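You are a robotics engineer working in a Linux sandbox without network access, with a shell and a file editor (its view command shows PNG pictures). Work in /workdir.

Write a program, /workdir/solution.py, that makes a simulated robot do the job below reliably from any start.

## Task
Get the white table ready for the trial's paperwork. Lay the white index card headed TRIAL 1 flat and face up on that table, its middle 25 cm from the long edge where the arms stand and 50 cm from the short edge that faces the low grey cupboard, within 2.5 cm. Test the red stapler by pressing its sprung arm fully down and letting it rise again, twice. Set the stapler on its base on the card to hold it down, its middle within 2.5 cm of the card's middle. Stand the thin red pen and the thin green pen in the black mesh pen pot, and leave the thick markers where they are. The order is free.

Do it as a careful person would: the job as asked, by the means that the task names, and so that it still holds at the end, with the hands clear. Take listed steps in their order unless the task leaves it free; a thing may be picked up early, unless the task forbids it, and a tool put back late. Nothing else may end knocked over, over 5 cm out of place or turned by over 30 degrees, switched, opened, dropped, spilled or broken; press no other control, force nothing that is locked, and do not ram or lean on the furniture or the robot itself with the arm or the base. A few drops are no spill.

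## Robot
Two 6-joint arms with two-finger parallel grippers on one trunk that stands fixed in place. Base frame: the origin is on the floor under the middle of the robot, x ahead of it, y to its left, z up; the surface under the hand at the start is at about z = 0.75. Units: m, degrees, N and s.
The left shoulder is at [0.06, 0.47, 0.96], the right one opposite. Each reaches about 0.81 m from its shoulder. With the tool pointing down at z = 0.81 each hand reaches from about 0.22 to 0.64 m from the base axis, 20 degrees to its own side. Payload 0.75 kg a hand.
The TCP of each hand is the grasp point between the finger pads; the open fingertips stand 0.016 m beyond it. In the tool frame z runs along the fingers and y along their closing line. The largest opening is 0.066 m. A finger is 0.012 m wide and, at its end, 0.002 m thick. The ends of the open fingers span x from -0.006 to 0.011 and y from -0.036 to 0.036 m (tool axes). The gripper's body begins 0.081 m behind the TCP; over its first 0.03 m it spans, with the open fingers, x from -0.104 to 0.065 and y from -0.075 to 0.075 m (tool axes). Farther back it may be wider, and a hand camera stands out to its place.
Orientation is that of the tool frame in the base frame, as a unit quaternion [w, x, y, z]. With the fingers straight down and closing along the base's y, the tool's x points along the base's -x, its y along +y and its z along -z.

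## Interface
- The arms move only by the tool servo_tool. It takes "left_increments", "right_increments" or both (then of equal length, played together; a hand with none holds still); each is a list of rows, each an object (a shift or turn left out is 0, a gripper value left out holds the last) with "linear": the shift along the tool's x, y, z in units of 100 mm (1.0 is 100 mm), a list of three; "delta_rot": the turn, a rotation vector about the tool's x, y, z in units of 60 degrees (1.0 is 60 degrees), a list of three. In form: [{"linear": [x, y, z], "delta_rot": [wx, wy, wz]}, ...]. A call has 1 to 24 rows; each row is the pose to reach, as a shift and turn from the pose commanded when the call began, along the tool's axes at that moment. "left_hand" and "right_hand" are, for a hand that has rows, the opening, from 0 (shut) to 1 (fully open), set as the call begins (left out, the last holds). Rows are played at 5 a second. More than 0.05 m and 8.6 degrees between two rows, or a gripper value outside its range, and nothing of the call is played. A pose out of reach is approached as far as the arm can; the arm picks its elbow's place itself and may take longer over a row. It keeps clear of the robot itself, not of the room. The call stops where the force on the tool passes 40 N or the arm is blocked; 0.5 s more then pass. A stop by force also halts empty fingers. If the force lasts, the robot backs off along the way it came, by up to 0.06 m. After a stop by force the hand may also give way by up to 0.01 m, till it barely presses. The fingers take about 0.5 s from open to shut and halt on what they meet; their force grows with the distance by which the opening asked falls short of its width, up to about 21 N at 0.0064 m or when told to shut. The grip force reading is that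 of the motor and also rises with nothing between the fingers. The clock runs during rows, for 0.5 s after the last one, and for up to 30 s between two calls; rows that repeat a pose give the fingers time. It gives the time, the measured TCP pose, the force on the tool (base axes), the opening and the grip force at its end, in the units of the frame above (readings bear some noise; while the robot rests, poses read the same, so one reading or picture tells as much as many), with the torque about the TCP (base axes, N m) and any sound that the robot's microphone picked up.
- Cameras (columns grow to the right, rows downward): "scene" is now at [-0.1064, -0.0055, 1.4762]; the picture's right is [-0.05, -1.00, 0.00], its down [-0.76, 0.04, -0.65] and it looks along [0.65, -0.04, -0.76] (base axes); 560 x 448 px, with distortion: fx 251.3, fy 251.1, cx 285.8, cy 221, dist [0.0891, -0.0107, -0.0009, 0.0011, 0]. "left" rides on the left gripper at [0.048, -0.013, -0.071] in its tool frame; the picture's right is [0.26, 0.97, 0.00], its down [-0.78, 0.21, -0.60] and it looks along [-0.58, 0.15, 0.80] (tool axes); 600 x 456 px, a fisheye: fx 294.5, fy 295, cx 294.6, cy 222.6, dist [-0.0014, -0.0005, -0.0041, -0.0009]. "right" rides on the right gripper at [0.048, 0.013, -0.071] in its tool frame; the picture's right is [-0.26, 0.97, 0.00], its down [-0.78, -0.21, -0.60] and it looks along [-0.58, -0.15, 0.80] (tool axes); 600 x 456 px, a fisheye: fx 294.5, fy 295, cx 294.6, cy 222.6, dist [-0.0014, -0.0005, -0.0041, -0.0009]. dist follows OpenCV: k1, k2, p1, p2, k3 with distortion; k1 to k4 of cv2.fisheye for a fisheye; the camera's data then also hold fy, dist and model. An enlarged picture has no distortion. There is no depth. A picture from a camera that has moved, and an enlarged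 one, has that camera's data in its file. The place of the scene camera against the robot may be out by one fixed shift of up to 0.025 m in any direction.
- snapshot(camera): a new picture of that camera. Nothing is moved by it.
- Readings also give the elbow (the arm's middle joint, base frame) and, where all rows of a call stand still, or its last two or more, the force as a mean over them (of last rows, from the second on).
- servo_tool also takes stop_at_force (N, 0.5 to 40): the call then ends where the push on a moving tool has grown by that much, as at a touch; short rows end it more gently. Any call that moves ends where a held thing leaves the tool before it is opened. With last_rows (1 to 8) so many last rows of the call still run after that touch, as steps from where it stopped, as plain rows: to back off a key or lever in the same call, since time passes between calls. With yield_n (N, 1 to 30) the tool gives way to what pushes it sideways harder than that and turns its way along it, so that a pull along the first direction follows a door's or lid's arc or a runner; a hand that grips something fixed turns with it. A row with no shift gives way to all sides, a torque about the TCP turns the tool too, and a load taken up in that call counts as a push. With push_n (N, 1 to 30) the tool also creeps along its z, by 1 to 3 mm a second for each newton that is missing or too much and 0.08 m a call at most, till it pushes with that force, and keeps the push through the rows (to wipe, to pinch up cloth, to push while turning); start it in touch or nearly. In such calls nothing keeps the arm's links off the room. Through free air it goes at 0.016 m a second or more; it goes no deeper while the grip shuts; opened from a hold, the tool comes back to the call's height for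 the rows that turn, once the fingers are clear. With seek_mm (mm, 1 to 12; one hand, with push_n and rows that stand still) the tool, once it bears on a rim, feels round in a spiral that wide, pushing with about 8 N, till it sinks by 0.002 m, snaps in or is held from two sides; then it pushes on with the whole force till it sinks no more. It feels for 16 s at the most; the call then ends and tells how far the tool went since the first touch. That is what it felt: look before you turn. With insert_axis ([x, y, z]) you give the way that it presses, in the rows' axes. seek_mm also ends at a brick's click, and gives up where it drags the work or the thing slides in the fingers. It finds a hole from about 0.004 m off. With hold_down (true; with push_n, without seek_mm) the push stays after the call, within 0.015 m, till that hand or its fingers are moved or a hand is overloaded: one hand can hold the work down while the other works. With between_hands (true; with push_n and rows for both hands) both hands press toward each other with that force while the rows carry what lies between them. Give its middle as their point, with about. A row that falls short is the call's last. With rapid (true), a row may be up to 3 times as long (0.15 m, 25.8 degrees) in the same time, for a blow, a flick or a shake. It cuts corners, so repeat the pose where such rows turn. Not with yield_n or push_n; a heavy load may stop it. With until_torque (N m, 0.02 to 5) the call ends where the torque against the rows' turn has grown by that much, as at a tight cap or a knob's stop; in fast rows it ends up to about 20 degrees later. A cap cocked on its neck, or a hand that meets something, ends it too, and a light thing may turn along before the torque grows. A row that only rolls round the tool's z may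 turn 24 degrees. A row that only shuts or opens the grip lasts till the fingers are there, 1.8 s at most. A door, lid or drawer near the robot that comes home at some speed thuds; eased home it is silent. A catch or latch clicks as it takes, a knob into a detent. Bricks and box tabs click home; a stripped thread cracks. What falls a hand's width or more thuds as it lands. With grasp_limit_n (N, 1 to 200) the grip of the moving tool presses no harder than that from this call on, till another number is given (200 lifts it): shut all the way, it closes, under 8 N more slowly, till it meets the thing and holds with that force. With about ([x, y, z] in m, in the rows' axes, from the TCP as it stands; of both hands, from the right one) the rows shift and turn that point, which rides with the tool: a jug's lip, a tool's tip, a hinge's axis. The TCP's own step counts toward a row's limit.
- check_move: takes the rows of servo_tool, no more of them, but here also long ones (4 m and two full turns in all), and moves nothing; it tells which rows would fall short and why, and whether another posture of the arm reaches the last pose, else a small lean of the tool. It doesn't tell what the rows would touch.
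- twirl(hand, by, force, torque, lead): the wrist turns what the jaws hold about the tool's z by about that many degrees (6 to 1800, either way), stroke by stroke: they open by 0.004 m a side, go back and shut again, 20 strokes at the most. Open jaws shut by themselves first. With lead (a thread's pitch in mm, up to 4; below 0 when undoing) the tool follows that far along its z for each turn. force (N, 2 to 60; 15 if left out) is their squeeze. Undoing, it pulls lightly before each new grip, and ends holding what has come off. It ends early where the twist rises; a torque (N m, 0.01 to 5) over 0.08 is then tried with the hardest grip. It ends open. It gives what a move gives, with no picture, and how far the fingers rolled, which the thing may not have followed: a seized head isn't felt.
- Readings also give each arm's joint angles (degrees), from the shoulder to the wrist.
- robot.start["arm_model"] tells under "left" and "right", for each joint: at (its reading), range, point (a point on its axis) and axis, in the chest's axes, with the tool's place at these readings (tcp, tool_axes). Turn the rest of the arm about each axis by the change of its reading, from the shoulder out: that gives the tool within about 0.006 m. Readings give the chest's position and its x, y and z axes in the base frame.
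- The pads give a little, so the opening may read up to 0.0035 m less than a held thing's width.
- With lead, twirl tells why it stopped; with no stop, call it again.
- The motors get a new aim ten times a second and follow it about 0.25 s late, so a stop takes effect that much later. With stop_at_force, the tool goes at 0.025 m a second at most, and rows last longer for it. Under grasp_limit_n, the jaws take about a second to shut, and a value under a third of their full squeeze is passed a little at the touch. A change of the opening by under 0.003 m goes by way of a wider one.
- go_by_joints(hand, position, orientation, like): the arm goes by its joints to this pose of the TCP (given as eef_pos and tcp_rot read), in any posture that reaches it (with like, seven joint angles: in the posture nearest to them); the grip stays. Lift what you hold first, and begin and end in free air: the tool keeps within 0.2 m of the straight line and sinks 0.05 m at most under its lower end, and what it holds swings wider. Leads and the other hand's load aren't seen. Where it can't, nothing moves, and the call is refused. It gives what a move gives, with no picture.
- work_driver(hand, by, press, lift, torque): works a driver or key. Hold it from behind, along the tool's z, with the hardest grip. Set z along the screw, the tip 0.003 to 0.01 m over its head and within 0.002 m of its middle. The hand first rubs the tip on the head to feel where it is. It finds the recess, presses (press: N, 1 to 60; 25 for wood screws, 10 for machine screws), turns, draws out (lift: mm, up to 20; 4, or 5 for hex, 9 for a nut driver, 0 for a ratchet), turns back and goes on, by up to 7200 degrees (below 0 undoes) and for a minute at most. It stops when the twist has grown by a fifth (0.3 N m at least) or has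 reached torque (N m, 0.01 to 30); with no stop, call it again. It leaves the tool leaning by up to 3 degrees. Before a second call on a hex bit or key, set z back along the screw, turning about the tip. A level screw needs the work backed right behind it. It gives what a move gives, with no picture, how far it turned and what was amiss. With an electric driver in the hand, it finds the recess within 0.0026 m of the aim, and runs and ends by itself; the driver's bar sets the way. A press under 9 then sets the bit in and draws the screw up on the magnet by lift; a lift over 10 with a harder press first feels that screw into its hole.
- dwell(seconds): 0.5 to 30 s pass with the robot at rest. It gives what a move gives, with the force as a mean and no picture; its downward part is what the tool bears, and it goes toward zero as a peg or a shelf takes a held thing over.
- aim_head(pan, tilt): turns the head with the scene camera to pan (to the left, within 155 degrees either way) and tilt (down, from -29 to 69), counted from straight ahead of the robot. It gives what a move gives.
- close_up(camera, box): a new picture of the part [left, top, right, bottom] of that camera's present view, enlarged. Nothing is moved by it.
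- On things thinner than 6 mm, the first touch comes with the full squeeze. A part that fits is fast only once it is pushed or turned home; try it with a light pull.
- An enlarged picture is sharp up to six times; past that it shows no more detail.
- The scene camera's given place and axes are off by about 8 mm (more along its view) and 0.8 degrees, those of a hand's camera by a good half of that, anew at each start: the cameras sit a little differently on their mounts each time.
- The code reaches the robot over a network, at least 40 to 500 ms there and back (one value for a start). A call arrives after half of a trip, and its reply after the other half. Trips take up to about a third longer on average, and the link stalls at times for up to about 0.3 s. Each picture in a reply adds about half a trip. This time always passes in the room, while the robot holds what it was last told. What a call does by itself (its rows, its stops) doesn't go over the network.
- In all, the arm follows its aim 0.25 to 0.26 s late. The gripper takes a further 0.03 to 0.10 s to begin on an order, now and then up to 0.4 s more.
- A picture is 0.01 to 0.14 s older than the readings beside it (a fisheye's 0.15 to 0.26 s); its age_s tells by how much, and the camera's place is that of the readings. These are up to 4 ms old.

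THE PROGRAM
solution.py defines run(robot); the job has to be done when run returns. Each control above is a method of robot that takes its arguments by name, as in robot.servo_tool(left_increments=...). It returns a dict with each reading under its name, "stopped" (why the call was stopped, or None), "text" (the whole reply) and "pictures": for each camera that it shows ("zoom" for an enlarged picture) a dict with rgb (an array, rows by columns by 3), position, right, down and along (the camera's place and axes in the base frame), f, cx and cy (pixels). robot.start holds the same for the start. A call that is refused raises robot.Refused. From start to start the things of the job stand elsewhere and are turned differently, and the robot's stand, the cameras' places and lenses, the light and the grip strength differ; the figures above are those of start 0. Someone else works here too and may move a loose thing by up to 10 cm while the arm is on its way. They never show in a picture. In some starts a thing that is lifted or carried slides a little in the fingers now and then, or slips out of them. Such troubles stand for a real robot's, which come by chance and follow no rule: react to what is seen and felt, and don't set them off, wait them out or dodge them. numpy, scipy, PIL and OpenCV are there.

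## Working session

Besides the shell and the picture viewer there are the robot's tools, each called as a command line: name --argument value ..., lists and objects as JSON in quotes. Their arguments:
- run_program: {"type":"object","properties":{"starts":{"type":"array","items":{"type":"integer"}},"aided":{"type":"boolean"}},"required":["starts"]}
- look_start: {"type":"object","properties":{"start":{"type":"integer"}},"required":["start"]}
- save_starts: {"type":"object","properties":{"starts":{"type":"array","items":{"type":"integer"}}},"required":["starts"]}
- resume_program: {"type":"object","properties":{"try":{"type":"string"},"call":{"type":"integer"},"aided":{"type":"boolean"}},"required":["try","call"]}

Start 0 reads:
time: 0.0
left_eef_pos: [0.2995, 0.1899, 1.1001]
left_tcp_rot: [-0.003, 0.0, 1.0, 0.004]
left_wrist_force: [-0.1, -0.1, 0.1]
left_torque: [-0.01, -0.02, -0.02]
left_grip_width: 0.066
left_finger_force: 0.2
left_joint angles: [49.5, 2.7, 0.0, 79.1, 0.0, 98.8, 49.5]
left_elbow: [0.108, 0.4139, 1.2568]
right_eef_pos: [0.3424, -0.0903, 1.0327]
right_tcp_rot: [-0.003, -0.001, 1.0, -0.007]
right_wrist_force: [-0.8, -0.8, -0.7]
right_torque: [0.1, -0.03, 0.05]
right_grip_width: 0.066
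right_finger_force: 0.1
right_joint angles: [53.4, 24.2, 0.0, 61.4, -0.1, 95.3, 53.3]
right_elbow: [0.1659, -0.3281, 1.209]
chest position: [0.0001, 0.0, 0.96]
chest axes: [[1.0, 0.0, 0.0], [0.0, 1.0, 0.0], [0.0, 0.0, 1.0]]
head pan, tilt: [-3.1, 49.3]
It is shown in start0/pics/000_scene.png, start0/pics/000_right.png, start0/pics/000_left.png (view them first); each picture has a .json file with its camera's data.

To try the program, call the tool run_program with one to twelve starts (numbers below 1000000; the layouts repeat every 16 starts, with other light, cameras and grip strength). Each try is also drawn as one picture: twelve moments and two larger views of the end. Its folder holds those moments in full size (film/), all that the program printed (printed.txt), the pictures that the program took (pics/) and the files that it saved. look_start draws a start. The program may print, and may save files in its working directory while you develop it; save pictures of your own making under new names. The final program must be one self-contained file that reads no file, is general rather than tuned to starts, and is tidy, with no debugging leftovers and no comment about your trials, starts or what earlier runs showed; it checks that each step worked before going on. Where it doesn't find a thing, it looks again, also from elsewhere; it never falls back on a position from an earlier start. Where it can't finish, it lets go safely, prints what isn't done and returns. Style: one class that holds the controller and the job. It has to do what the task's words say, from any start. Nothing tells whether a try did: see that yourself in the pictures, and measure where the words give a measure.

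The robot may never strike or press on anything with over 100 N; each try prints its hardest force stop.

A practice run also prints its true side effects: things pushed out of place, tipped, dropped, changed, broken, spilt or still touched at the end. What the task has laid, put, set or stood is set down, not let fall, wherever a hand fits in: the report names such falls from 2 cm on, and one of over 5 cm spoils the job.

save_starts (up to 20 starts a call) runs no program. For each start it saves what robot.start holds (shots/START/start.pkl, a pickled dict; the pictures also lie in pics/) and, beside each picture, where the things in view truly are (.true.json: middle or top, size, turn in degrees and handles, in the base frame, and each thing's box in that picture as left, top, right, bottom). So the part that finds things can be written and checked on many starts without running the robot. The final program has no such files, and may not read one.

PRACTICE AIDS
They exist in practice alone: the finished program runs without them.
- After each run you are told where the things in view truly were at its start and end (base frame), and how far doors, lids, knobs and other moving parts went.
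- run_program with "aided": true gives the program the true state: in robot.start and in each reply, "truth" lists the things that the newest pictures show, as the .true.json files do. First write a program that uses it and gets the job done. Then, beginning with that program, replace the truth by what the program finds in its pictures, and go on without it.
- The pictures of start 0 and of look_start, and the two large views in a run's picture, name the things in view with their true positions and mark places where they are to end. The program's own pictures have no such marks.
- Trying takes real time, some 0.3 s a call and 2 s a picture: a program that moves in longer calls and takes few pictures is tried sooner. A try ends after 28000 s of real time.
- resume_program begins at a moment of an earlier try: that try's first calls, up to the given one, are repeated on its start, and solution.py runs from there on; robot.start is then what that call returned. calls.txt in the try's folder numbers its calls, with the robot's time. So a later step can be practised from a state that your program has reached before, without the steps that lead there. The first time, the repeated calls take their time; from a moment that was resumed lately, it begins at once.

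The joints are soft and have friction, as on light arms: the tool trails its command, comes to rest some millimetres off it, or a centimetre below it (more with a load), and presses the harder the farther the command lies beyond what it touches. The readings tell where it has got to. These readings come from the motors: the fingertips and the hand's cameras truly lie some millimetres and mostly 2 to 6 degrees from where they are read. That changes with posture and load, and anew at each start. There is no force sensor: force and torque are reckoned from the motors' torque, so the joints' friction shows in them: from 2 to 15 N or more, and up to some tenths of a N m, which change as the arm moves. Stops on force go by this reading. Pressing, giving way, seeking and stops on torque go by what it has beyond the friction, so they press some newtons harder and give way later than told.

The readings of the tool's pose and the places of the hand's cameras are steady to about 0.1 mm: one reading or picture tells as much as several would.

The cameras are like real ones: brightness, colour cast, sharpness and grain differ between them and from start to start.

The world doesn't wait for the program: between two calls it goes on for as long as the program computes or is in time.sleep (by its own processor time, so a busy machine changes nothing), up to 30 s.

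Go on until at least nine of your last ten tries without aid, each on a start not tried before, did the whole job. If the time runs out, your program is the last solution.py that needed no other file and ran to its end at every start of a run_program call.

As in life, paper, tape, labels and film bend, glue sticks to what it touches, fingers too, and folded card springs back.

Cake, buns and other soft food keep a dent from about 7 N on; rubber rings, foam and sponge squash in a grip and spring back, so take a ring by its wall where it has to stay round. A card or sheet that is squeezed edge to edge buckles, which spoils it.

```bash
cd /workdir; ls -laR . | head -50; cat start0/pics/*.json; nproc; python3 -c "import cv2,scipy,numpy;print(cv2.__version__,scipy.__version__,numpy.__version__)"; pip list 2>/dev/null
```

```text
.:
total 16
drwxr-xr-x  4 agent agent 4096 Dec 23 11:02 .
drwxr-xr-x 22 root  root  4096 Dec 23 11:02 ..
drwxr-xr-x  2 agent agent 4096 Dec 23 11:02 pics
drwxr-xr-x  3 agent agent 4096 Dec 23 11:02 start0

./pics:
total 8
drwxr-xr-x 2 agent agent 4096 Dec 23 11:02 .
drwxr-xr-x 4 agent agent 4096 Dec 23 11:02 ..

./start0:
total 12
drwxr-xr-x 3 agent agent 4096 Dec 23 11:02 .
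drwxr-xr-x 4 agent agent 4096 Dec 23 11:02 ..
drwxr-xr-x 2 agent agent 4096 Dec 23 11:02 pics

./start0/pics:
total 1136
drwxr-xr-x 2 agent agent   4096 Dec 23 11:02 .
drwxr-xr-x 3 agent agent   4096 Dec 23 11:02 ..
-rw-r--r-- 1 agent agent    275 Jan  1  1970 000_left.json
-rw-r--r-- 1 agent agent 429885 Jan  1  1970 000_left.png
-rw-r--r-- 1 agent agent    279 Jan  1  1970 000_right.json
-rw-r--r-- 1 agent agent 303243 Jan  1  1970 000_right.png
-rw-r--r-- 1 agent agent    280 Jan  1  1970 000_scene.json
-rw-r--r-- 1 agent agent 403308 Jan  1  1970 000_scene.png
{"position": [0.2524, 0.1765, 1.1707], "right": [-0.2553, 0.9668, 0.0089], "down": [0.7778, 0.1999, 0.5959], "along": [0.5744, 0.159, -0.8031], "f": 294.5, "cx": 294.6, "cy": 222.6, "fy": 295.0, "dist": [-0.0014, -0.0005, -0.0041, -0.0009], "model": "fisheye", "age_s": 0.23}{"position": [0.2946, -0.0767, 1.1043], "right": [0.2555, 0.9667, -0.0138], "down": [0.779, -0.1974, 0.5951], "along": [0.5727, -0.1628, -0.8034], "f": 294.5, "cx": 294.6, "cy": 222.6, "fy": 295.0, "dist": [-0.0014, -0.0005, -0.0041, -0.0009], "model": "fisheye", "age_s": 0.241}{"position": [-0.1064, -0.0055, 1.4762], "right": [-0.0549, -0.9985, 0.0], "down": [-0.7569, 0.0416, -0.6522], "along": [0.6512, -0.0358, -0.7581], "f": 251.3, "cx": 285.8, "cy": 221.0, "fy": 251.1, "dist": [0.0891, -0.0107, -0.0009, 0.0011, 0], "model": "radial", "age_s": 0.088}2
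4.12.0 1.16.1 2.3.5
```

View /workdir/start0/pics/000_scene.png

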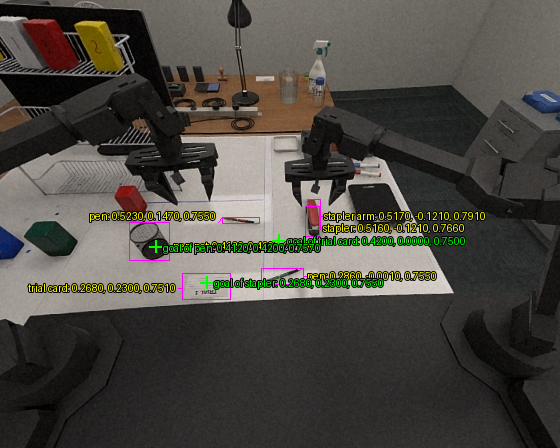

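View /workdir/start0/pics/000_right.png

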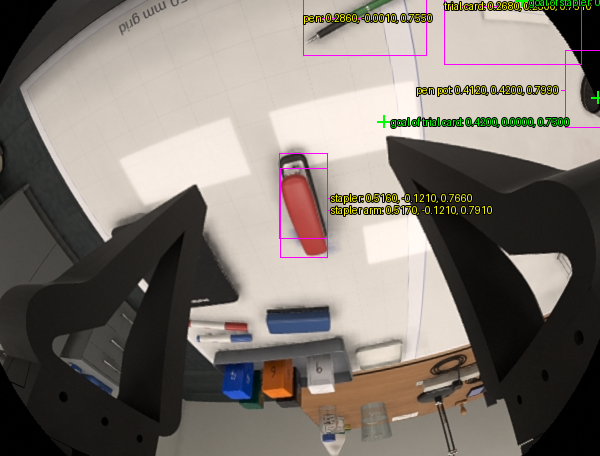

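View /workdir/start0/pics/000_left.png

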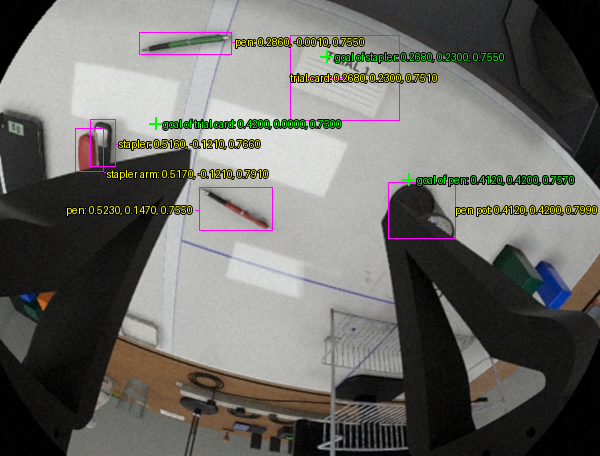

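save_starts --starts '[0,1,2,3,4,5,6,7,8,9,10,11,12,13,14,15]'

```text
shots/0: start.pkl, pics/000_scene.true.json, pics/000_right.true.json, pics/000_left.true.json
shots/1: start.pkl, pics/000_scene.true.json, pics/000_right.true.json, pics/000_left.true.json
shots/2: start.pkl, pics/000_scene.true.json, pics/000_right.true.json, pics/000_left.true.json
shots/3: start.pkl, pics/000_scene.true.json, pics/000_right.true.json, pics/000_left.true.json
shots/4: start.pkl, pics/000_scene.true.json, pics/000_right.true.json, pics/000_left.true.json
shots/5: start.pkl, pics/000_scene.true.json, pics/000_right.true.json, pics/000_left.true.json
shots/6: start.pkl, pics/000_scene.true.json, pics/000_right.true.json, pics/000_left.true.json
shots/7: start.pkl, pics/000_scene.true.json, pics/000_right.true.json, pics/000_left.true.json
shots/8: start.pkl, pics/000_scene.true.json, pics/000_right.true.json, pics/000_left.true.json
shots/9: start.pkl, pics/000_scene.true.json, pics/000_right.true.json, pics/000_left.true.json
shots/10: start.pkl, pics/000_scene.true.json, pics/000_right.true.json, pics/000_left.true.json
shots/11: start.pkl, pics/000_scene.true.json, pics/000_right.true.json, pics/000_left.true.json
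shots/12: start.pkl, pics/000_scene.true.json, pics/000_right.true.json, pics/000_left.true.json
shots/13: start.pkl, pics/000_scene.true.json, pics/000_right.true.json, pics/000_left.true.json
shots/14: start.pkl, pics/000_scene.true.json, pics/000_right.true.json, pics/000_left.true.json
shots/15: start.pkl, pics/000_scene.true.json, pics/000_right.true.json, pics/000_left.true.json
```

```bash
cd /workdir; ls shots/0 shots/0/pics; cat shots/0/pics/000_scene.true.json; echo; cat shots/0/pics/000_right.true.json; echo; python3 -c "
import pickle,pprint
s=pickle.load(open('shots/0/start.pkl','rb'))
for k,v in s.items():
    if k=='pictures':
        for c,p in v.items(): print(c,{a:(b if a!='rgb' else b.shape) for a,b in p.items()})
    else: print(k,':',v)
"
```

```text
shots/0:
pics
start.pkl

shots/0/pics:
000_left.json
000_left.png
000_left.true.json
000_right.json
000_right.png
000_right.true.json
000_scene.json
000_scene.png
000_scene.true.json
{"time_s": 0.0, "things": [{"name": "trial card", "centre": [0.268, 0.23, 0.751], "size": [0.127, 0.076, 0.002], "yaw": 90.0, "tilt": 0, "foot_top_z": [0.75, 0.752], "box": [182, 273, 230, 299]}, {"name": "work table", "top": [0.43, 0.31, 0.75], "size": [0.5, 1.58], "yaw": 0.0}, {"name": "stapler arm", "centre": [0.517, -0.121, 0.791], "handles": [[0.476, -0.121, 0.806]], "moves": "turns", "axis": [0.0, -1.0, 0.0], "pivot": [0.575, -0.121, 0.774], "now": -0.0, "shut_open": [0.0, 9.0], "box": [307, 199, 320, 229]}, {"name": "stapler", "centre": [0.516, -0.121, 0.766], "size": [0.15, 0.038, 0.032], "yaw": 0.0, "tilt": 0, "foot_top_z": [0.75, 0.782], "box": [305, 206, 319, 236]}, {"name": "pen", "centre": [0.523, 0.147, 0.755], "size": [0.142, 0.012, 0.01], "yaw": -104.0, "tilt": 0, "foot_top_z": [0.75, 0.76], "box": [222, 217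, 259, 223]}, {"name": "pen pot", "centre": [0.412, 0.42, 0.799], "size": [0.08, 0.08, 0.098], "yaw": 66.0, "tilt": 0, "foot_top_z": [0.75, 0.848], "box": [129, 222, 169, 260]}, {"name": "pen", "centre": [0.286, -0.001, 0.755], "size": [0.142, 0.012, 0.01], "yaw": -71.0, "tilt": 0, "foot_top_z": [0.75, 0.76], "box": [261, 268, 303, 284]}]}
{"time_s": 0.0, "things": [{"name": "trial card", "centre": [0.268, 0.23, 0.751], "size": [0.127, 0.076, 0.002], "yaw": 90.0, "tilt": 0, "foot_top_z": [0.75, 0.752], "box": [444, -68, 581, 64]}, {"name": "work table", "top": [0.43, 0.31, 0.75], "size": [0.5, 1.58], "yaw": 0.0}, {"name": "stapler arm", "centre": [0.517, -0.121, 0.791], "handles": [[0.476, -0.121, 0.806]], "moves": "turns", "axis": [0.0, -1.0, 0.0], "pivot": [0.575, -0.121, 0.774], "now": -0.0, "shut_open": [0.0, 9.0], "box": [280, 168, 327, 257]}, {"name": "stapler", "centre": [0.516, -0.121, 0.766], "size": [0.15, 0.038, 0.032], "yaw": 0.0, "tilt": 0, "foot_top_z": [0.75, 0.782], "box": [279, 153, 327, 238]}, {"name": "pen", "centre": [0.523, 0.147, 0.755], "size": [0.142, 0.012, 0.01], "yaw": -104.0, "tilt": 0, "foot_top_z": [0.75, 0.76]}, {"name": "pen pot", "centre": [0.412, 0.42, 0.799], "size": [0.08, 0.08, 0.098], "yaw": 66.0, "tilt": 0, "foot_top_z": [0.75, 0.848], "box": [565, 50, 614, 127]}, {"name": "pen", "centre": [0.286, -0.001, 0.755], "size": [0.142, 0.012, 0.01], "yaw": -71.0, "tilt": 0, "foot_top_z": [0.75, 0.76], "box": [303, -24, 426, 55]}]}
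stopped : None
text : time: 0.0
left_eef_pos: [0.2995, 0.1899, 1.1001]
left_tcp_rot: [-0.003, 0.0, 1.0, 0.004]
left_wrist_force: [-0.1, -0.1, 0.1]
left_torque: [-0.01, -0.02, -0.02]
left_grip_width: 0.066
left_finger_force: 0.2
left_joint angles: [49.5, 2.7, 0.0, 79.1, 0.0, 98.8, 49.5]
left_elbow: [0.108, 0.4139, 1.2568]
right_eef_pos: [0.3424, -0.0903, 1.0327]
right_tcp_rot: [-0.003, -0.001, 1.0, -0.007]
right_wrist_force: [-0.8, -0.8, -0.7]
right_torque: [0.1, -0.03, 0.05]
right_grip_width: 0.066
right_finger_force: 0.1
right_joint angles: [53.4, 24.2, 0.0, 61.4, -0.1, 95.3, 53.3]
right_elbow: [0.1659, -0.3281, 1.209]
chest position: [0.0001, 0.0, 0.96]
chest axes: [[1.0, 0.0, 0.0], [0.0, 1.0, 0.0], [0.0, 0.0, 1.0]]
head pan, tilt: [-3.1, 49.3]
time : 0.0
left_eef_pos : [0.2995, 0.1899, 1.1001]
left_tcp_rot : [-0.003, 0.0, 1.0, 0.004]
left_wrist_force : [-0.1, -0.1, 0.1]
left_torque : [-0.01, -0.02, -0.02]
left_grip_width : 0.066
left_finger_force : 0.2
left_joint angles : [49.5, 2.7, 0.0, 79.1, 0.0, 98.8, 49.5]
left_elbow : [0.108, 0.4139, 1.2568]
right_eef_pos : [0.3424, -0.0903, 1.0327]
right_tcp_rot : [-0.003, -0.001, 1.0, -0.007]
right_wrist_force : [-0.8, -0.8, -0.7]
right_torque : [0.1, -0.03, 0.05]
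right_grip_width : 0.066
right_finger_force : 0.1
right_joint angles : [53.4, 24.2, 0.0, 61.4, -0.1, 95.3, 53.3]
right_elbow : [0.1659, -0.3281, 1.209]
chest position : [0.0001, 0.0, 0.96]
chest axes : [[1.0, 0.0, 0.0], [0.0, 1.0, 0.0], [0.0, 0.0, 1.0]]
head pan, tilt : [-3.1, 49.3]
scene {'position': array([-0.1064, -0.0055,  1.4762]), 'right': array([-0.0549, -0.9985,  0.    ]), 'down': array([-0.7569,  0.0416, -0.6522]), 'along': array([ 0.6512, -0.0358, -0.7581]), 'f': 251.3, 'cx': 285.8, 'cy': 221.0, 'fy': 251.1, 'dist': array([ 0.0891, -0.0107, -0.0009,  0.0011,  0.    ]), 'model': 'radial', 'age_s': 0.088, 'rgb': (448, 560, 3)}
right {'position': array([ 0.2946, -0.0767,  1.1043]), 'right': array([ 0.2555,  0.9667, -0.0138]), 'down': array([ 0.779 , -0.1974,  0.5951]), 'along': array([ 0.5727, -0.1628, -0.8034]), 'f': 294.5, 'cx': 294.6, 'cy': 222.6, 'fy': 295.0, 'dist': array([-0.0014, -0.0005, -0.0041, -0.0009]), 'model': 'fisheye', 'age_s': 0.241, 'rgb': (456, 600, 3)}
left {'position': array([0.2524, 0.1765, 1.1707]), 'right': array([-0.2553,  0.9668,  0.0089]), 'down': array([0.7778, 0.1999, 0.5959]), 'along': array([ 0.5744,  0.159 , -0.8031]), 'f': 294.5, 'cx': 294.6, 'cy': 222.6, 'fy': 295.0, 'dist': array([-0.0014, -0.0005, -0.0041, -0.0009]), 'model': 'fisheye', 'age_s': 0.23, 'rgb': (456, 600, 3)}
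arm_model : {'left': {'at': [49.49, 2.7, 0.0, 79.07, -0.03, 98.81, 49.46], 'range': [[-175.0, 175.0], [-104.0, 70.0], [0.0, 0.0], [2.0, 178.0], [-175.0, 175.0], [-105.0, 126.0], [-175.0, 175.0]], 'point': [[0.06, 0.47, -0.048], [0.06, 0.47, 0.0], [0.06, 0.47, 0.0], [0.1078, 0.414, 0.2969], [0.2364, 0.2636, 0.3255], [0.3007, 0.1883, 0.3398], [0.3, 0.1892, 0.2351]], 'axis': [[0.0, 0.0, -1.0], [0.7603, 0.6496, 0.0], [0.0, 0.0, 0.0], [0.7603, 0.6496, 0.0], [-0.6429, 0.7525, -0.1432], [0.7602, 0.6496, 0.0006], [0.0061, -0.008, 0.9999]], 'slides': [False, False, False, False, False, False, False], 'tcp': [0.2995, 0.1899, 0.1401], 'tool_axes': [[-1.0, -0.0004, 0.0053], [-0.0004, 1.0, 0.008], [-0.0053, 0.008, -1.0]]}, 'right': {'at': [53.43, 24.16, 0.0, 61.44, -0.08, 95.27, 53.28], 'range': [[-175.0, 175.0], [-104.0, 70.0], [0.0, 0.0], [2.0, 178.0], [-175.0, 175.0], [-105.0, 126.0], [-175.0, 175.0]], 'point': [[0.06, -0.47, -0.0481], [0.06, -0.47, 0.0], [0.06, -0.47, 0.0], [0.1656, -0.3277, 0.2493], [0.2844, -0.1676, 0.2647], [0.3438, -0.0875, 0.2723], [0.3429, -0.0889, 0.1676]], 'axis': [[0.0, 0.0, 1.0], [-0.8031, 0.5959, 0.0], [0.0, 0.0, 0.0], [-0.8031, 0.5959, 0.0], [0.5941, 0.8007, 0.0766], [-0.803, 0.596, -0.0014], [-0.008, -0.0132, -0.9999]], 'slides': [False, False, False, False, False, False, False], 'tcp': [0.3423, -0.0902, 0.0726], 'tool_axes': [[-1.0, -0.0016, 0.0073], [-0.0017, 0.9999, -0.0132], [-0.0072, -0.0132, -0.9999]]}}
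```

```bash
cd /workdir; mkdir -p dev; cat > dev/mont.py <<'E'
import pickle,numpy as np,cv2,sys
def mont(ims,cols):
    h,w=ims[0].shape[:2]
    ims=[cv2.resize(i,(w,h)) for i in ims]
    while len(ims)%cols: ims.append(np.zeros_like(ims[0]))
    return np.vstack([np.hstack(ims[i:i+cols]) for i in range(0,len(ims),cols)])
if __name__=='__main__':
  for g in range(4):
    ims=[]
    for s in range(g*4,g*4+4):
        d=pickle.load(open(f'shots/{s}/start.pkl','rb'))
        im=cv2.resize(d['pictures']['scene']['rgb'][:,:,::-1].copy(),None,fx=1.7,fy=1.7,interpolation=cv2.INTER_CUBIC)
        cv2.putText(im,str(s),(10,700),0,1,(0,255,255),2)
        ims.append(im)
    cv2.imwrite(f'dev/m{g}.png',mont(ims,2))
E
python3 dev/mont.py
```

```text
(no output)
```

View /workdir/dev/m0.png

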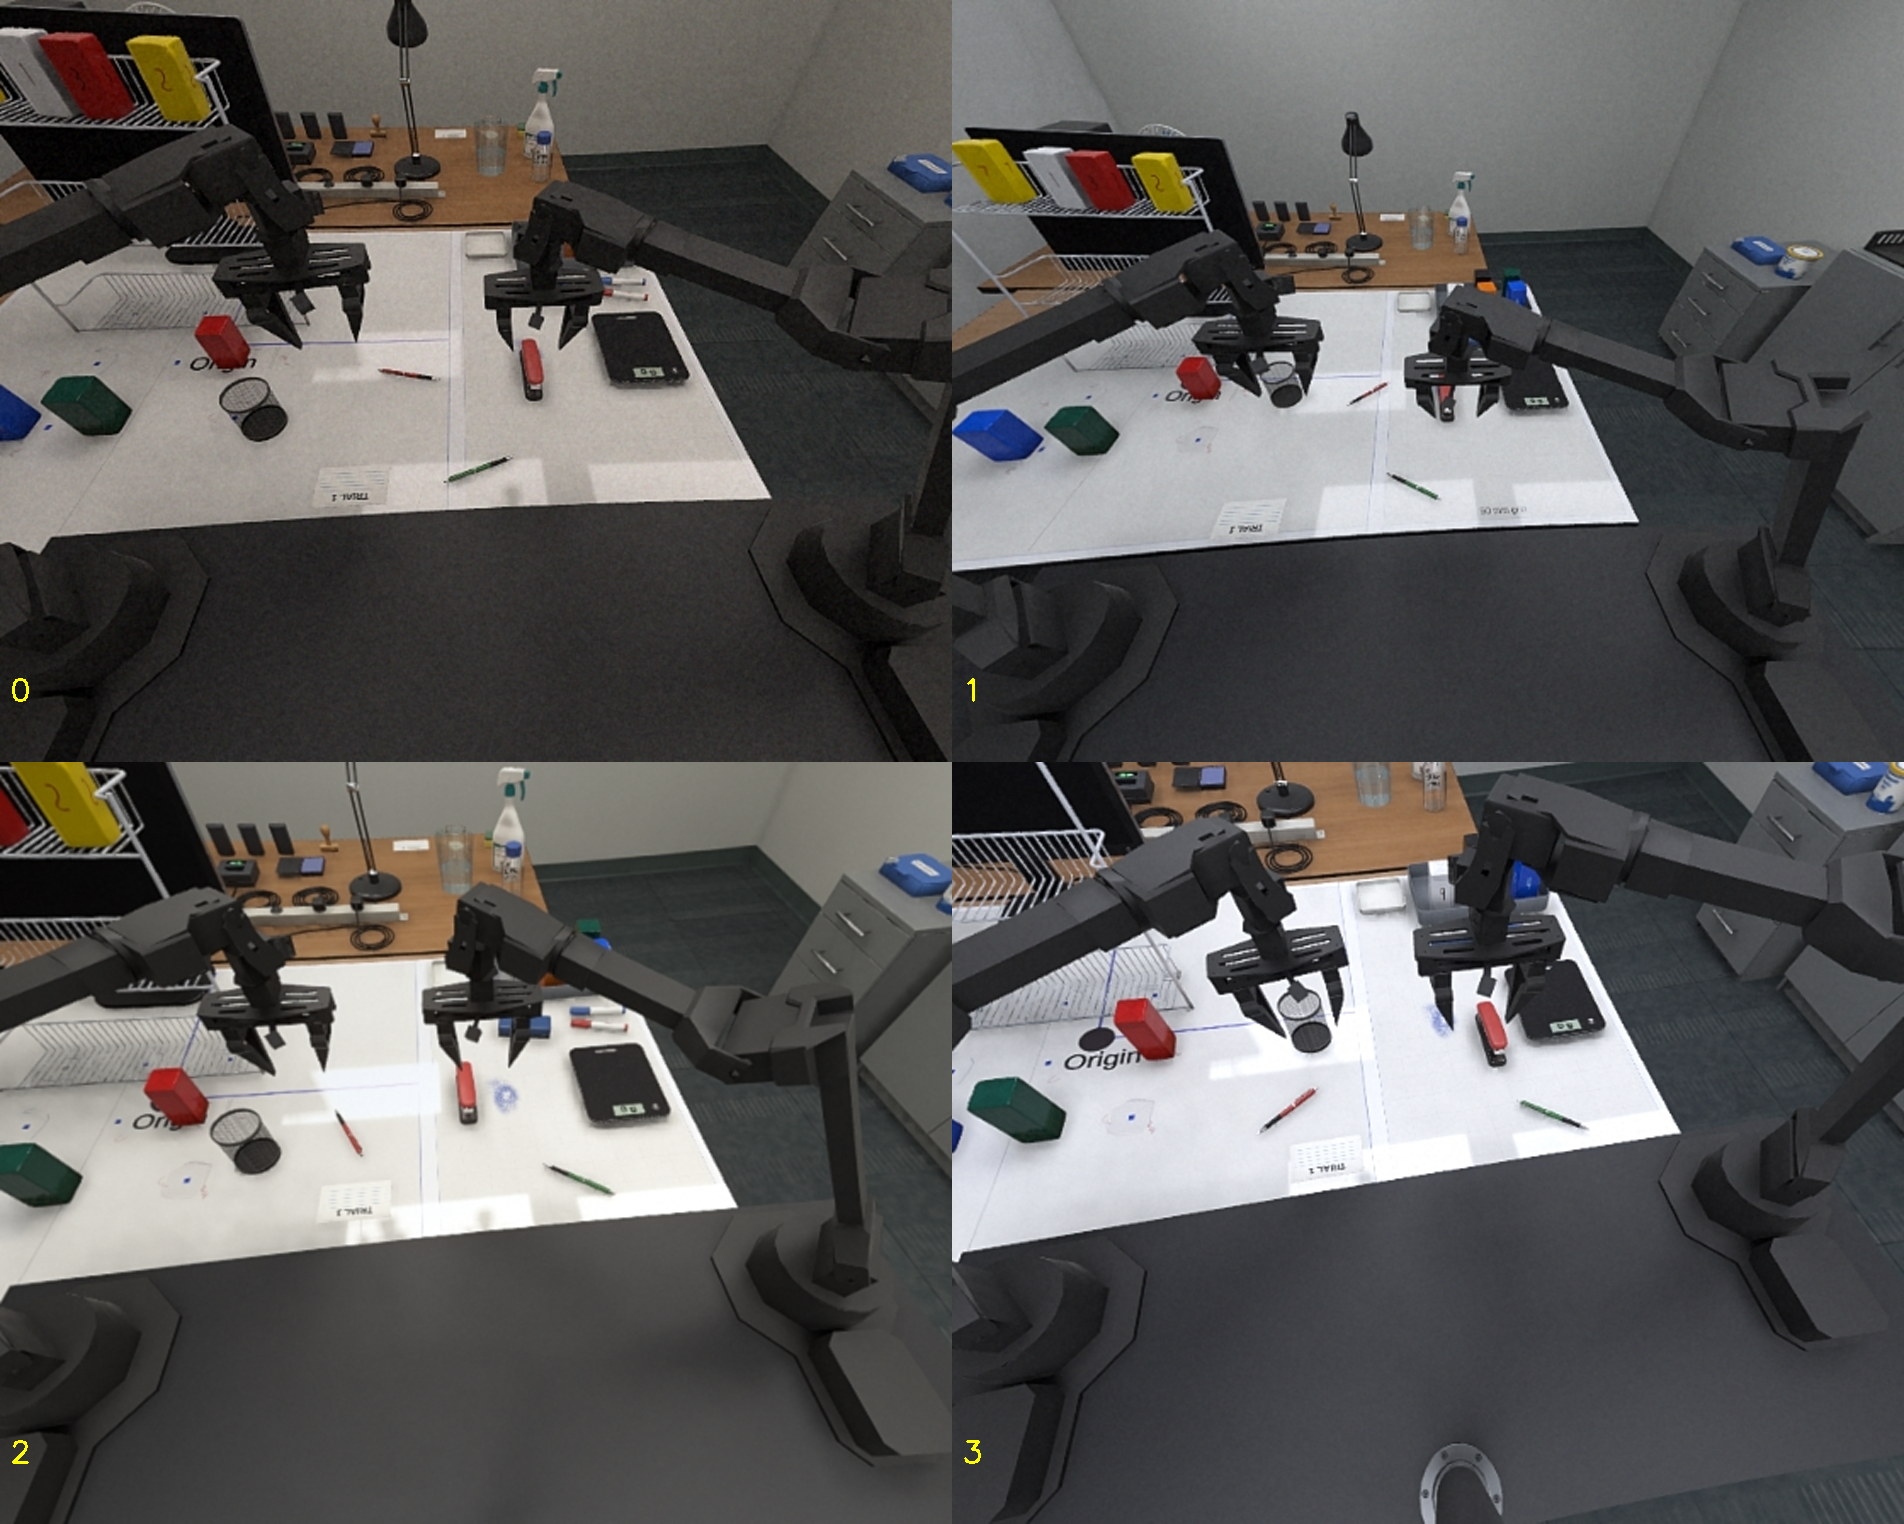

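```bash
cd /workdir; cat > dev/tr.py <<'E'
import json,pickle,sys
for s in (map(int,sys.argv[1:]) if len(sys.argv)>1 else range(16)):
    T=json.load(open(f'shots/{s}/pics/000_scene.true.json'))['things']
    d=pickle.load(open(f'shots/{s}/start.pkl','rb'))
    p=d['pictures']['scene']
    print(s,'cam',p['position'],p['f'],d['head pan, tilt'],p['rgb'].shape,d['pictures']['left']['f'],d['pictures']['left']['rgb'].shape,'chest',d['chest position'])
    for t in T:
        if t['name']=='stapler arm': print('    ',t['name'],t['centre'],t['handles'],t['pivot'],t['shut_open'])
        else: print('    ',t['name'],t.get('centre',t.get('top')),t['size'],t['yaw'])
E
python3 dev/tr.py
```

```text
0 cam [-0.1064 -0.0055  1.4762] 251.3 [-3.1, 49.3] (448, 560, 3) 294.5 (456, 600, 3) chest [0.0001, 0.0, 0.96]
     trial card [0.268, 0.23, 0.751] [0.127, 0.076, 0.002] 90.0
     work table [0.43, 0.31, 0.75] [0.5, 1.58] 0.0
     stapler arm [0.517, -0.121, 0.791] [[0.476, -0.121, 0.806]] [0.575, -0.121, 0.774] [0.0, 9.0]
     stapler [0.516, -0.121, 0.766] [0.15, 0.038, 0.032] 0.0
     pen [0.523, 0.147, 0.755] [0.142, 0.012, 0.01] -104.0
     pen pot [0.412, 0.42, 0.799] [0.08, 0.08, 0.098] 66.0
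     pen [0.286, -0.001, 0.755] [0.142, 0.012, 0.01] -71.0
1 cam [-0.0991 -0.0053  1.4864] 213.9 [-2.8, 43.7] (448, 560, 3) 294.5 (456, 600, 3) chest [-0.0001, 0.0, 0.9599]
     trial card [0.271, 0.349, 0.751] [0.127, 0.076, 0.002] 90.0
     work table [0.48, 0.36, 0.75] [0.5, 1.58] 0.0
     stapler arm [0.573, -0.077, 0.791] [[0.532, -0.077, 0.806]] [0.631, -0.077, 0.774] [0.0, 9.0]
     stapler [0.572, -0.077, 0.766] [0.15, 0.038, 0.032] 0.0
     pen [0.61, 0.138, 0.755] [0.142, 0.012, 0.01] 127.0
     pen pot [0.612, 0.358, 0.799] [0.08, 0.08, 0.098] 31.0
     pen [0.32, 0.014, 0.755] [0.142, 0.012, 0.01] 60.0
2 cam [-0.1123 -0.0102  1.4696] 263.3 [-6.2, 53.1] (448, 560, 3) 294.5 (456, 600, 3) chest [-0.0001, -0.0002, 0.96]
     trial card [0.3, 0.178, 0.751] [0.127, 0.076, 0.002] 90.0
     work table [0.38, 0.31, 0.75] [0.5, 1.58] 0.0
     stapler arm [0.53, -0.043, 0.791] [[0.489, -0.043, 0.806]] [0.588, -0.043, 0.774] [0.0, 9.0]
     stapler [0.529, -0.043, 0.766] [0.15, 0.038, 0.032] 0.0
     pen [0.461, 0.202, 0.755] [0.142, 0.012, 0.01] 26.0
     pen pot [0.42, 0.368, 0.799] [0.08, 0.08, 0.098] 148.0
     pen [0.302, -0.235, 0.755] [0.142, 0.012, 0.01] 56.0
     block [0.543, 0.517, 0.802] [0.059, 0.051, 0.104] 0.0
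     kitchen scale [0.53, -0.37, 0.759] [0.17, 0.22, 0.018] -90.0
3 cam [-0.1233 -0.015   1.4594] 263.4 [-10.1, 59.7] (448, 560, 3) 294.5 (456, 600, 3) chest [0.0001, -0.0, 0.96]
     trial card [0.28, 0.14, 0.751] [0.127, 0.076, 0.002] 90.0
     work table [0.43, 0.31, 0.75] [0.5, 1.58] 0.0
     stapler arm [0.503, -0.214, 0.791] [[0.462, -0.214, 0.806]] [0.561, -0.214, 0.774] [0.0, 9.0]
     stapler [0.502, -0.214, 0.766] [0.15, 0.038, 0.032] 0.0
     pen [0.396, 0.205, 0.755] [0.142, 0.012, 0.01] 128.0
     pen pot [0.572, 0.154, 0.799] [0.08, 0.08, 0.098] 61.0
     pen [0.293, -0.284, 0.755] [0.142, 0.012, 0.01] -128.0
4 cam [-0.1183 -0.0121  1.4635] 248.3 [-7.8, 56.9] (448, 560, 3) 294.5 (456, 600, 3) chest [-0.0001, -0.0001, 0.96]
     trial card [0.237, 0.07, 0.751] [0.127, 0.076, 0.002] 90.0
     work table [0.43, 0.31, 0.75] [0.5, 1.58] 0.0
     stapler arm [0.505, -0.095, 0.791] [[0.464, -0.095, 0.806]] [0.563, -0.095, 0.774] [0.0, 9.0]
     stapler [0.504, -0.095, 0.766] [0.15, 0.038, 0.032] 0.0
     pen [0.526, 0.249, 0.755] [0.142, 0.012, 0.01] -175.0
     pen pot [0.56, 0.154, 0.799] [0.08, 0.08, 0.098] -1.0
     pen [0.357, -0.154, 0.755] [0.142, 0.012, 0.01] 54.0Traceback (most recent call last):
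  File "/workdir/dev/tr.py", line 9, in <module>
    else: print('    ',t['name'],t.get('centre',t.get('top')),t['size'],t['yaw'])
                                                              ~^^^^^^^^
KeyError: 'size'
```

View /workdir/dev/m1.png

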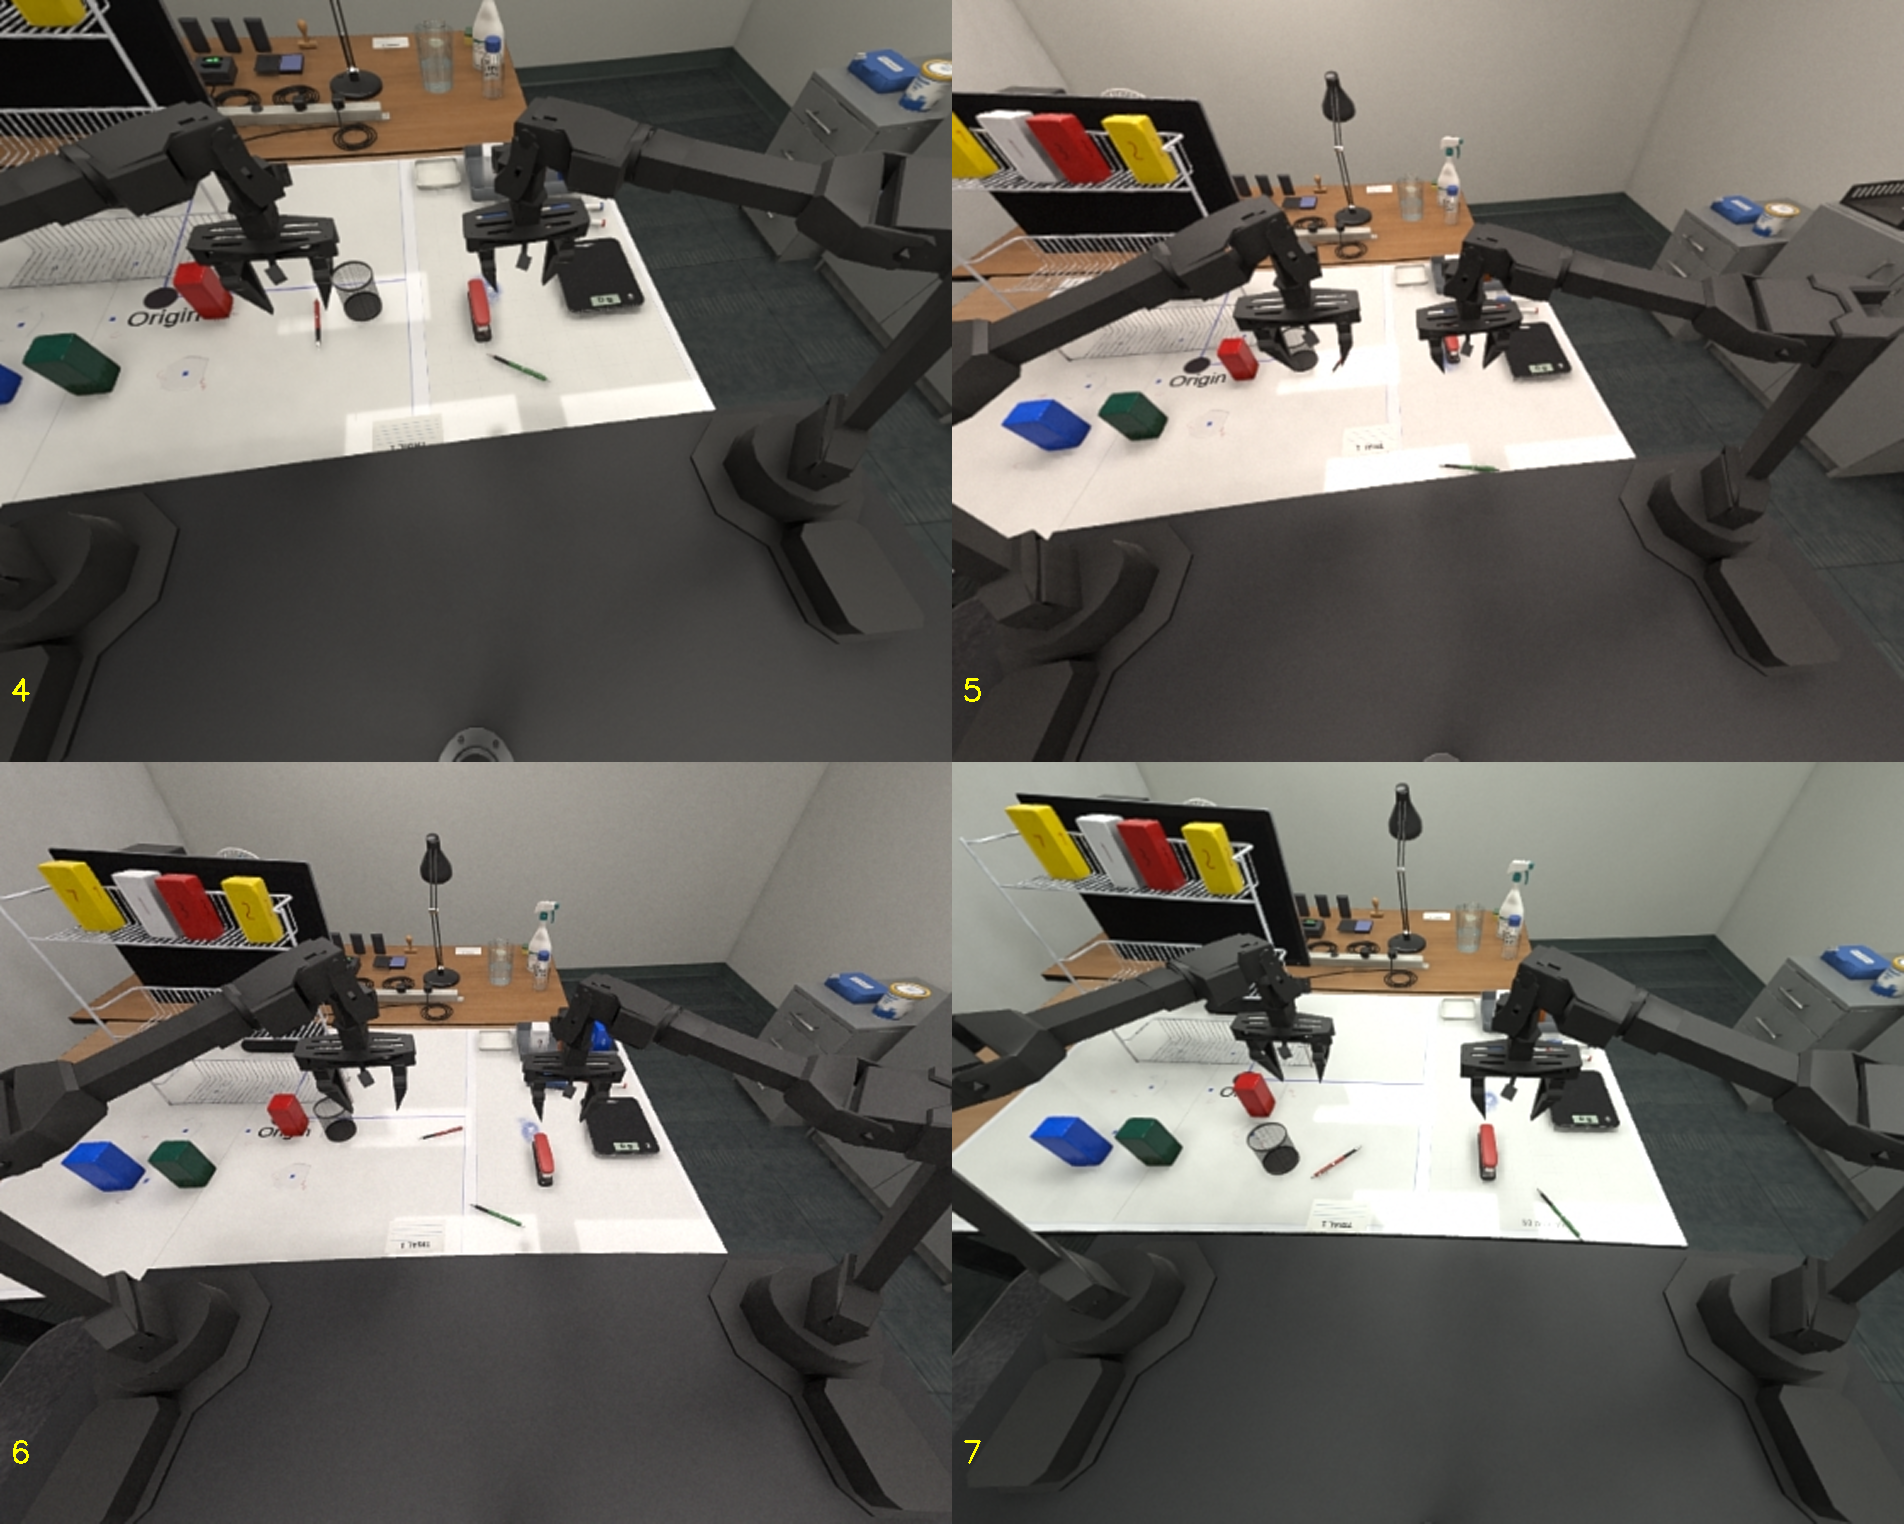

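```bash
cd /workdir; cat > dev/tr.py <<'E'
import json,pickle,sys
for s in (map(int,sys.argv[1:]) if len(sys.argv)>1 else range(16)):
    T={}
    for c in ('scene','left','right'):
        for t in json.load(open(f'shots/{s}/pics/000_{c}.true.json'))['things']:
            T[(t['name'],str(t.get('centre')))]=t
    d=pickle.load(open(f'shots/{s}/start.pkl','rb'))
    p=d['pictures']['scene']
    print(s,p['f'],end=' | ')
    for k,t in sorted(T.items()):
        if t['name']=='stapler arm': continue
        print(t['name'],t.get('centre',t.get('top'))[:2],t.get('yaw'),t.get('size') if t['name'] in('work table',) else '',end=' | ')
    print()
E
python3 dev/tr.py; cat shots/*/pics/*.true.json | grep -o '"name": "[^"]*", "centre": [^]]*], "size": [^]]*]' | sed 's/"centre": [^]]*],//' | sort | uniq -c
```

```text
0 251.3 | pen [0.286, -0.001] -71.0  | pen [0.523, 0.147] -104.0  | pen pot [0.412, 0.42] 66.0  | stapler [0.516, -0.121] 0.0  | trial card [0.268, 0.23] 90.0  | work table [0.43, 0.31] 0.0 [0.5, 1.58] | 
1 213.9 | pen [0.32, 0.014] 60.0  | pen [0.61, 0.138] 127.0  | pen pot [0.612, 0.358] 31.0  | stapler [0.572, -0.077] 0.0  | trial card [0.271, 0.349] 90.0  | work table [0.48, 0.36] 0.0 [0.5, 1.58] | 
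2 263.3 | block [0.543, 0.517] 0.0  | kitchen scale [0.53, -0.37] -90.0  | pen [0.302, -0.235] 56.0  | pen [0.461, 0.202] 26.0  | pen pot [0.42, 0.368] 148.0  | stapler [0.529, -0.043] 0.0  | trial card [0.3, 0.178] 90.0  | work table [0.38, 0.31] 0.0 [0.5, 1.58] | 
3 263.4 | pen [0.293, -0.284] -128.0  | pen [0.396, 0.205] 128.0  | pen pot [0.572, 0.154] 61.0  | stapler [0.502, -0.214] 0.0  | trial card [0.28, 0.14] 90.0  | work table [0.43, 0.31] 0.0 [0.5, 1.58] | 
4 248.3 | kitchen scale [0.58, -0.37] -90.0  | kitchen scale tare button [0.494, -0.425] None  | pen [0.357, -0.154] 54.0  | pen [0.526, 0.249] -175.0  | pen pot [0.56, 0.154] -1.0  | stapler [0.504, -0.095] 0.0  | trial card [0.237, 0.07] 90.0  | work table [0.43, 0.31] 0.0 [0.5, 1.58] | 
5 202.1 | pen [0.233, -0.117] 79.0  | pen [0.616, 0.185] 156.0  | pen pot [0.619, 0.292] 134.0  | stapler [0.63, -0.137] 0.0  | trial card [0.334, 0.101] 90.0  | work table [0.43, 0.31] 0.0 [0.5, 1.58] | 
6 205.6 | kitchen scale tare button [0.494, -0.425] None  | pen [0.306, -0.019] 64.0  | pen [0.566, 0.124] 108.0  | pen pot [0.581, 0.403] 116.0  | stapler [0.456, -0.145] 0.0  | trial card [0.259, 0.16] 90.0  | work table [0.43, 0.31] 0.0 [0.5, 1.58] | 
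7 209.5 | block [0.569, 0.485] 0.0  | pen [0.281, -0.258] 32.0  | pen [0.4, 0.25] -46.0  | pen pot [0.401, 0.385] 17.0  | stapler [0.432, -0.112] 0.0  | trial card [0.26, 0.218] 90.0  | work table [0.48, 0.31] 0.0 [0.5, 1.58] | 
8 283.4 | block [0.543, 0.391] 0.0  | pen [0.37, -0.148] -104.0  | pen [0.549, 0.09] -84.0  | pen pot [0.466, 0.242] -3.0  | stapler [0.519, -0.216] 0.0  | trial card [0.372, 0.067] 90.0  | work table [0.38, 0.31] 0.0 [0.5, 1.58] | 
9 242.3 | kitchen scale tare button [0.544, -0.375] None  | pen [0.27, -0.131] -74.0  | pen [0.433, 0.192] 21.0  | pen pot [0.614, 0.314] 65.0  | stapler [0.543, -0.079] 0.0  | trial card [0.383, 0.019] 90.0  | work table [0.48, 0.36] 0.0 [0.5, 1.58] | 
10 262.7 | pen [0.292, -0.289] 128.0  | pen [0.351, 0.143] 149.0  | pen pot [0.548, 0.244] 77.0  | stapler [0.42, -0.179] 0.0  | trial card [0.215, 0.154] 90.0  | work table [0.43, 0.26] 0.0 [0.5, 1.58] | 
11 236.0 | pen [0.275, -0.316] 170.0  | pen [0.508, 0.167] 162.0  | pen pot [0.579, 0.288] -70.0  | stapler [0.588, -0.173] 0.0  | trial card [0.212, 0.135] 90.0  | work table [0.43, 0.31] 0.0 [0.5, 1.58] | 
12 274.0 | pen [0.355, -0.197] 81.0  | pen [0.591, 0.176] -151.0  | pen pot [0.523, 0.454] -20.0  | stapler [0.491, -0.197] 0.0  | trial card [0.248, 0.136] 90.0  | work table [0.48, 0.31] 0.0 [0.5, 1.58] | 
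13 258.0 | block [0.593, 0.405] 0.0  | pen [0.33, -0.238] 41.0  | pen [0.53, -0.047] -99.0  | pen pot [0.601, 0.156] 56.0  | stapler [0.491, -0.156] 0.0  | trial card [0.35, 0.075] 90.0  | work table [0.43, 0.26] 0.0 [0.5, 1.58] | 
14 251.7 | pen [0.292, -0.085] 132.0  | pen [0.611, 0.202] -47.0  | pen pot [0.567, 0.379] 124.0  | stapler [0.47, -0.15] 0.0  | trial card [0.437, 0.144] 90.0  | work table [0.48, 0.31] 0.0 [0.5, 1.58] | 
15 244.0 | pen [0.345, -0.094] -155.0  | pen [0.43, 0.229] -19.0  | pen pot [0.59, 0.357] 153.0  | stapler [0.512, -0.17] 0.0  | trial card [0.275, 0.191] 90.0  | work table [0.48, 0.36] 0.0 [0.5, 1.58] | 
     12 "name": "block",  "size": [0.059, 0.051, 0.104]
      6 "name": "kitchen scale",  "size": [0.17, 0.22, 0.018]
     48 "name": "pen pot",  "size": [0.08, 0.08, 0.098]
     96 "name": "pen",  "size": [0.142, 0.012, 0.01]
     48 "name": "stapler",  "size": [0.15, 0.038, 0.032]
     48 "name": "trial card",  "size": [0.127, 0.076, 0.002]
```

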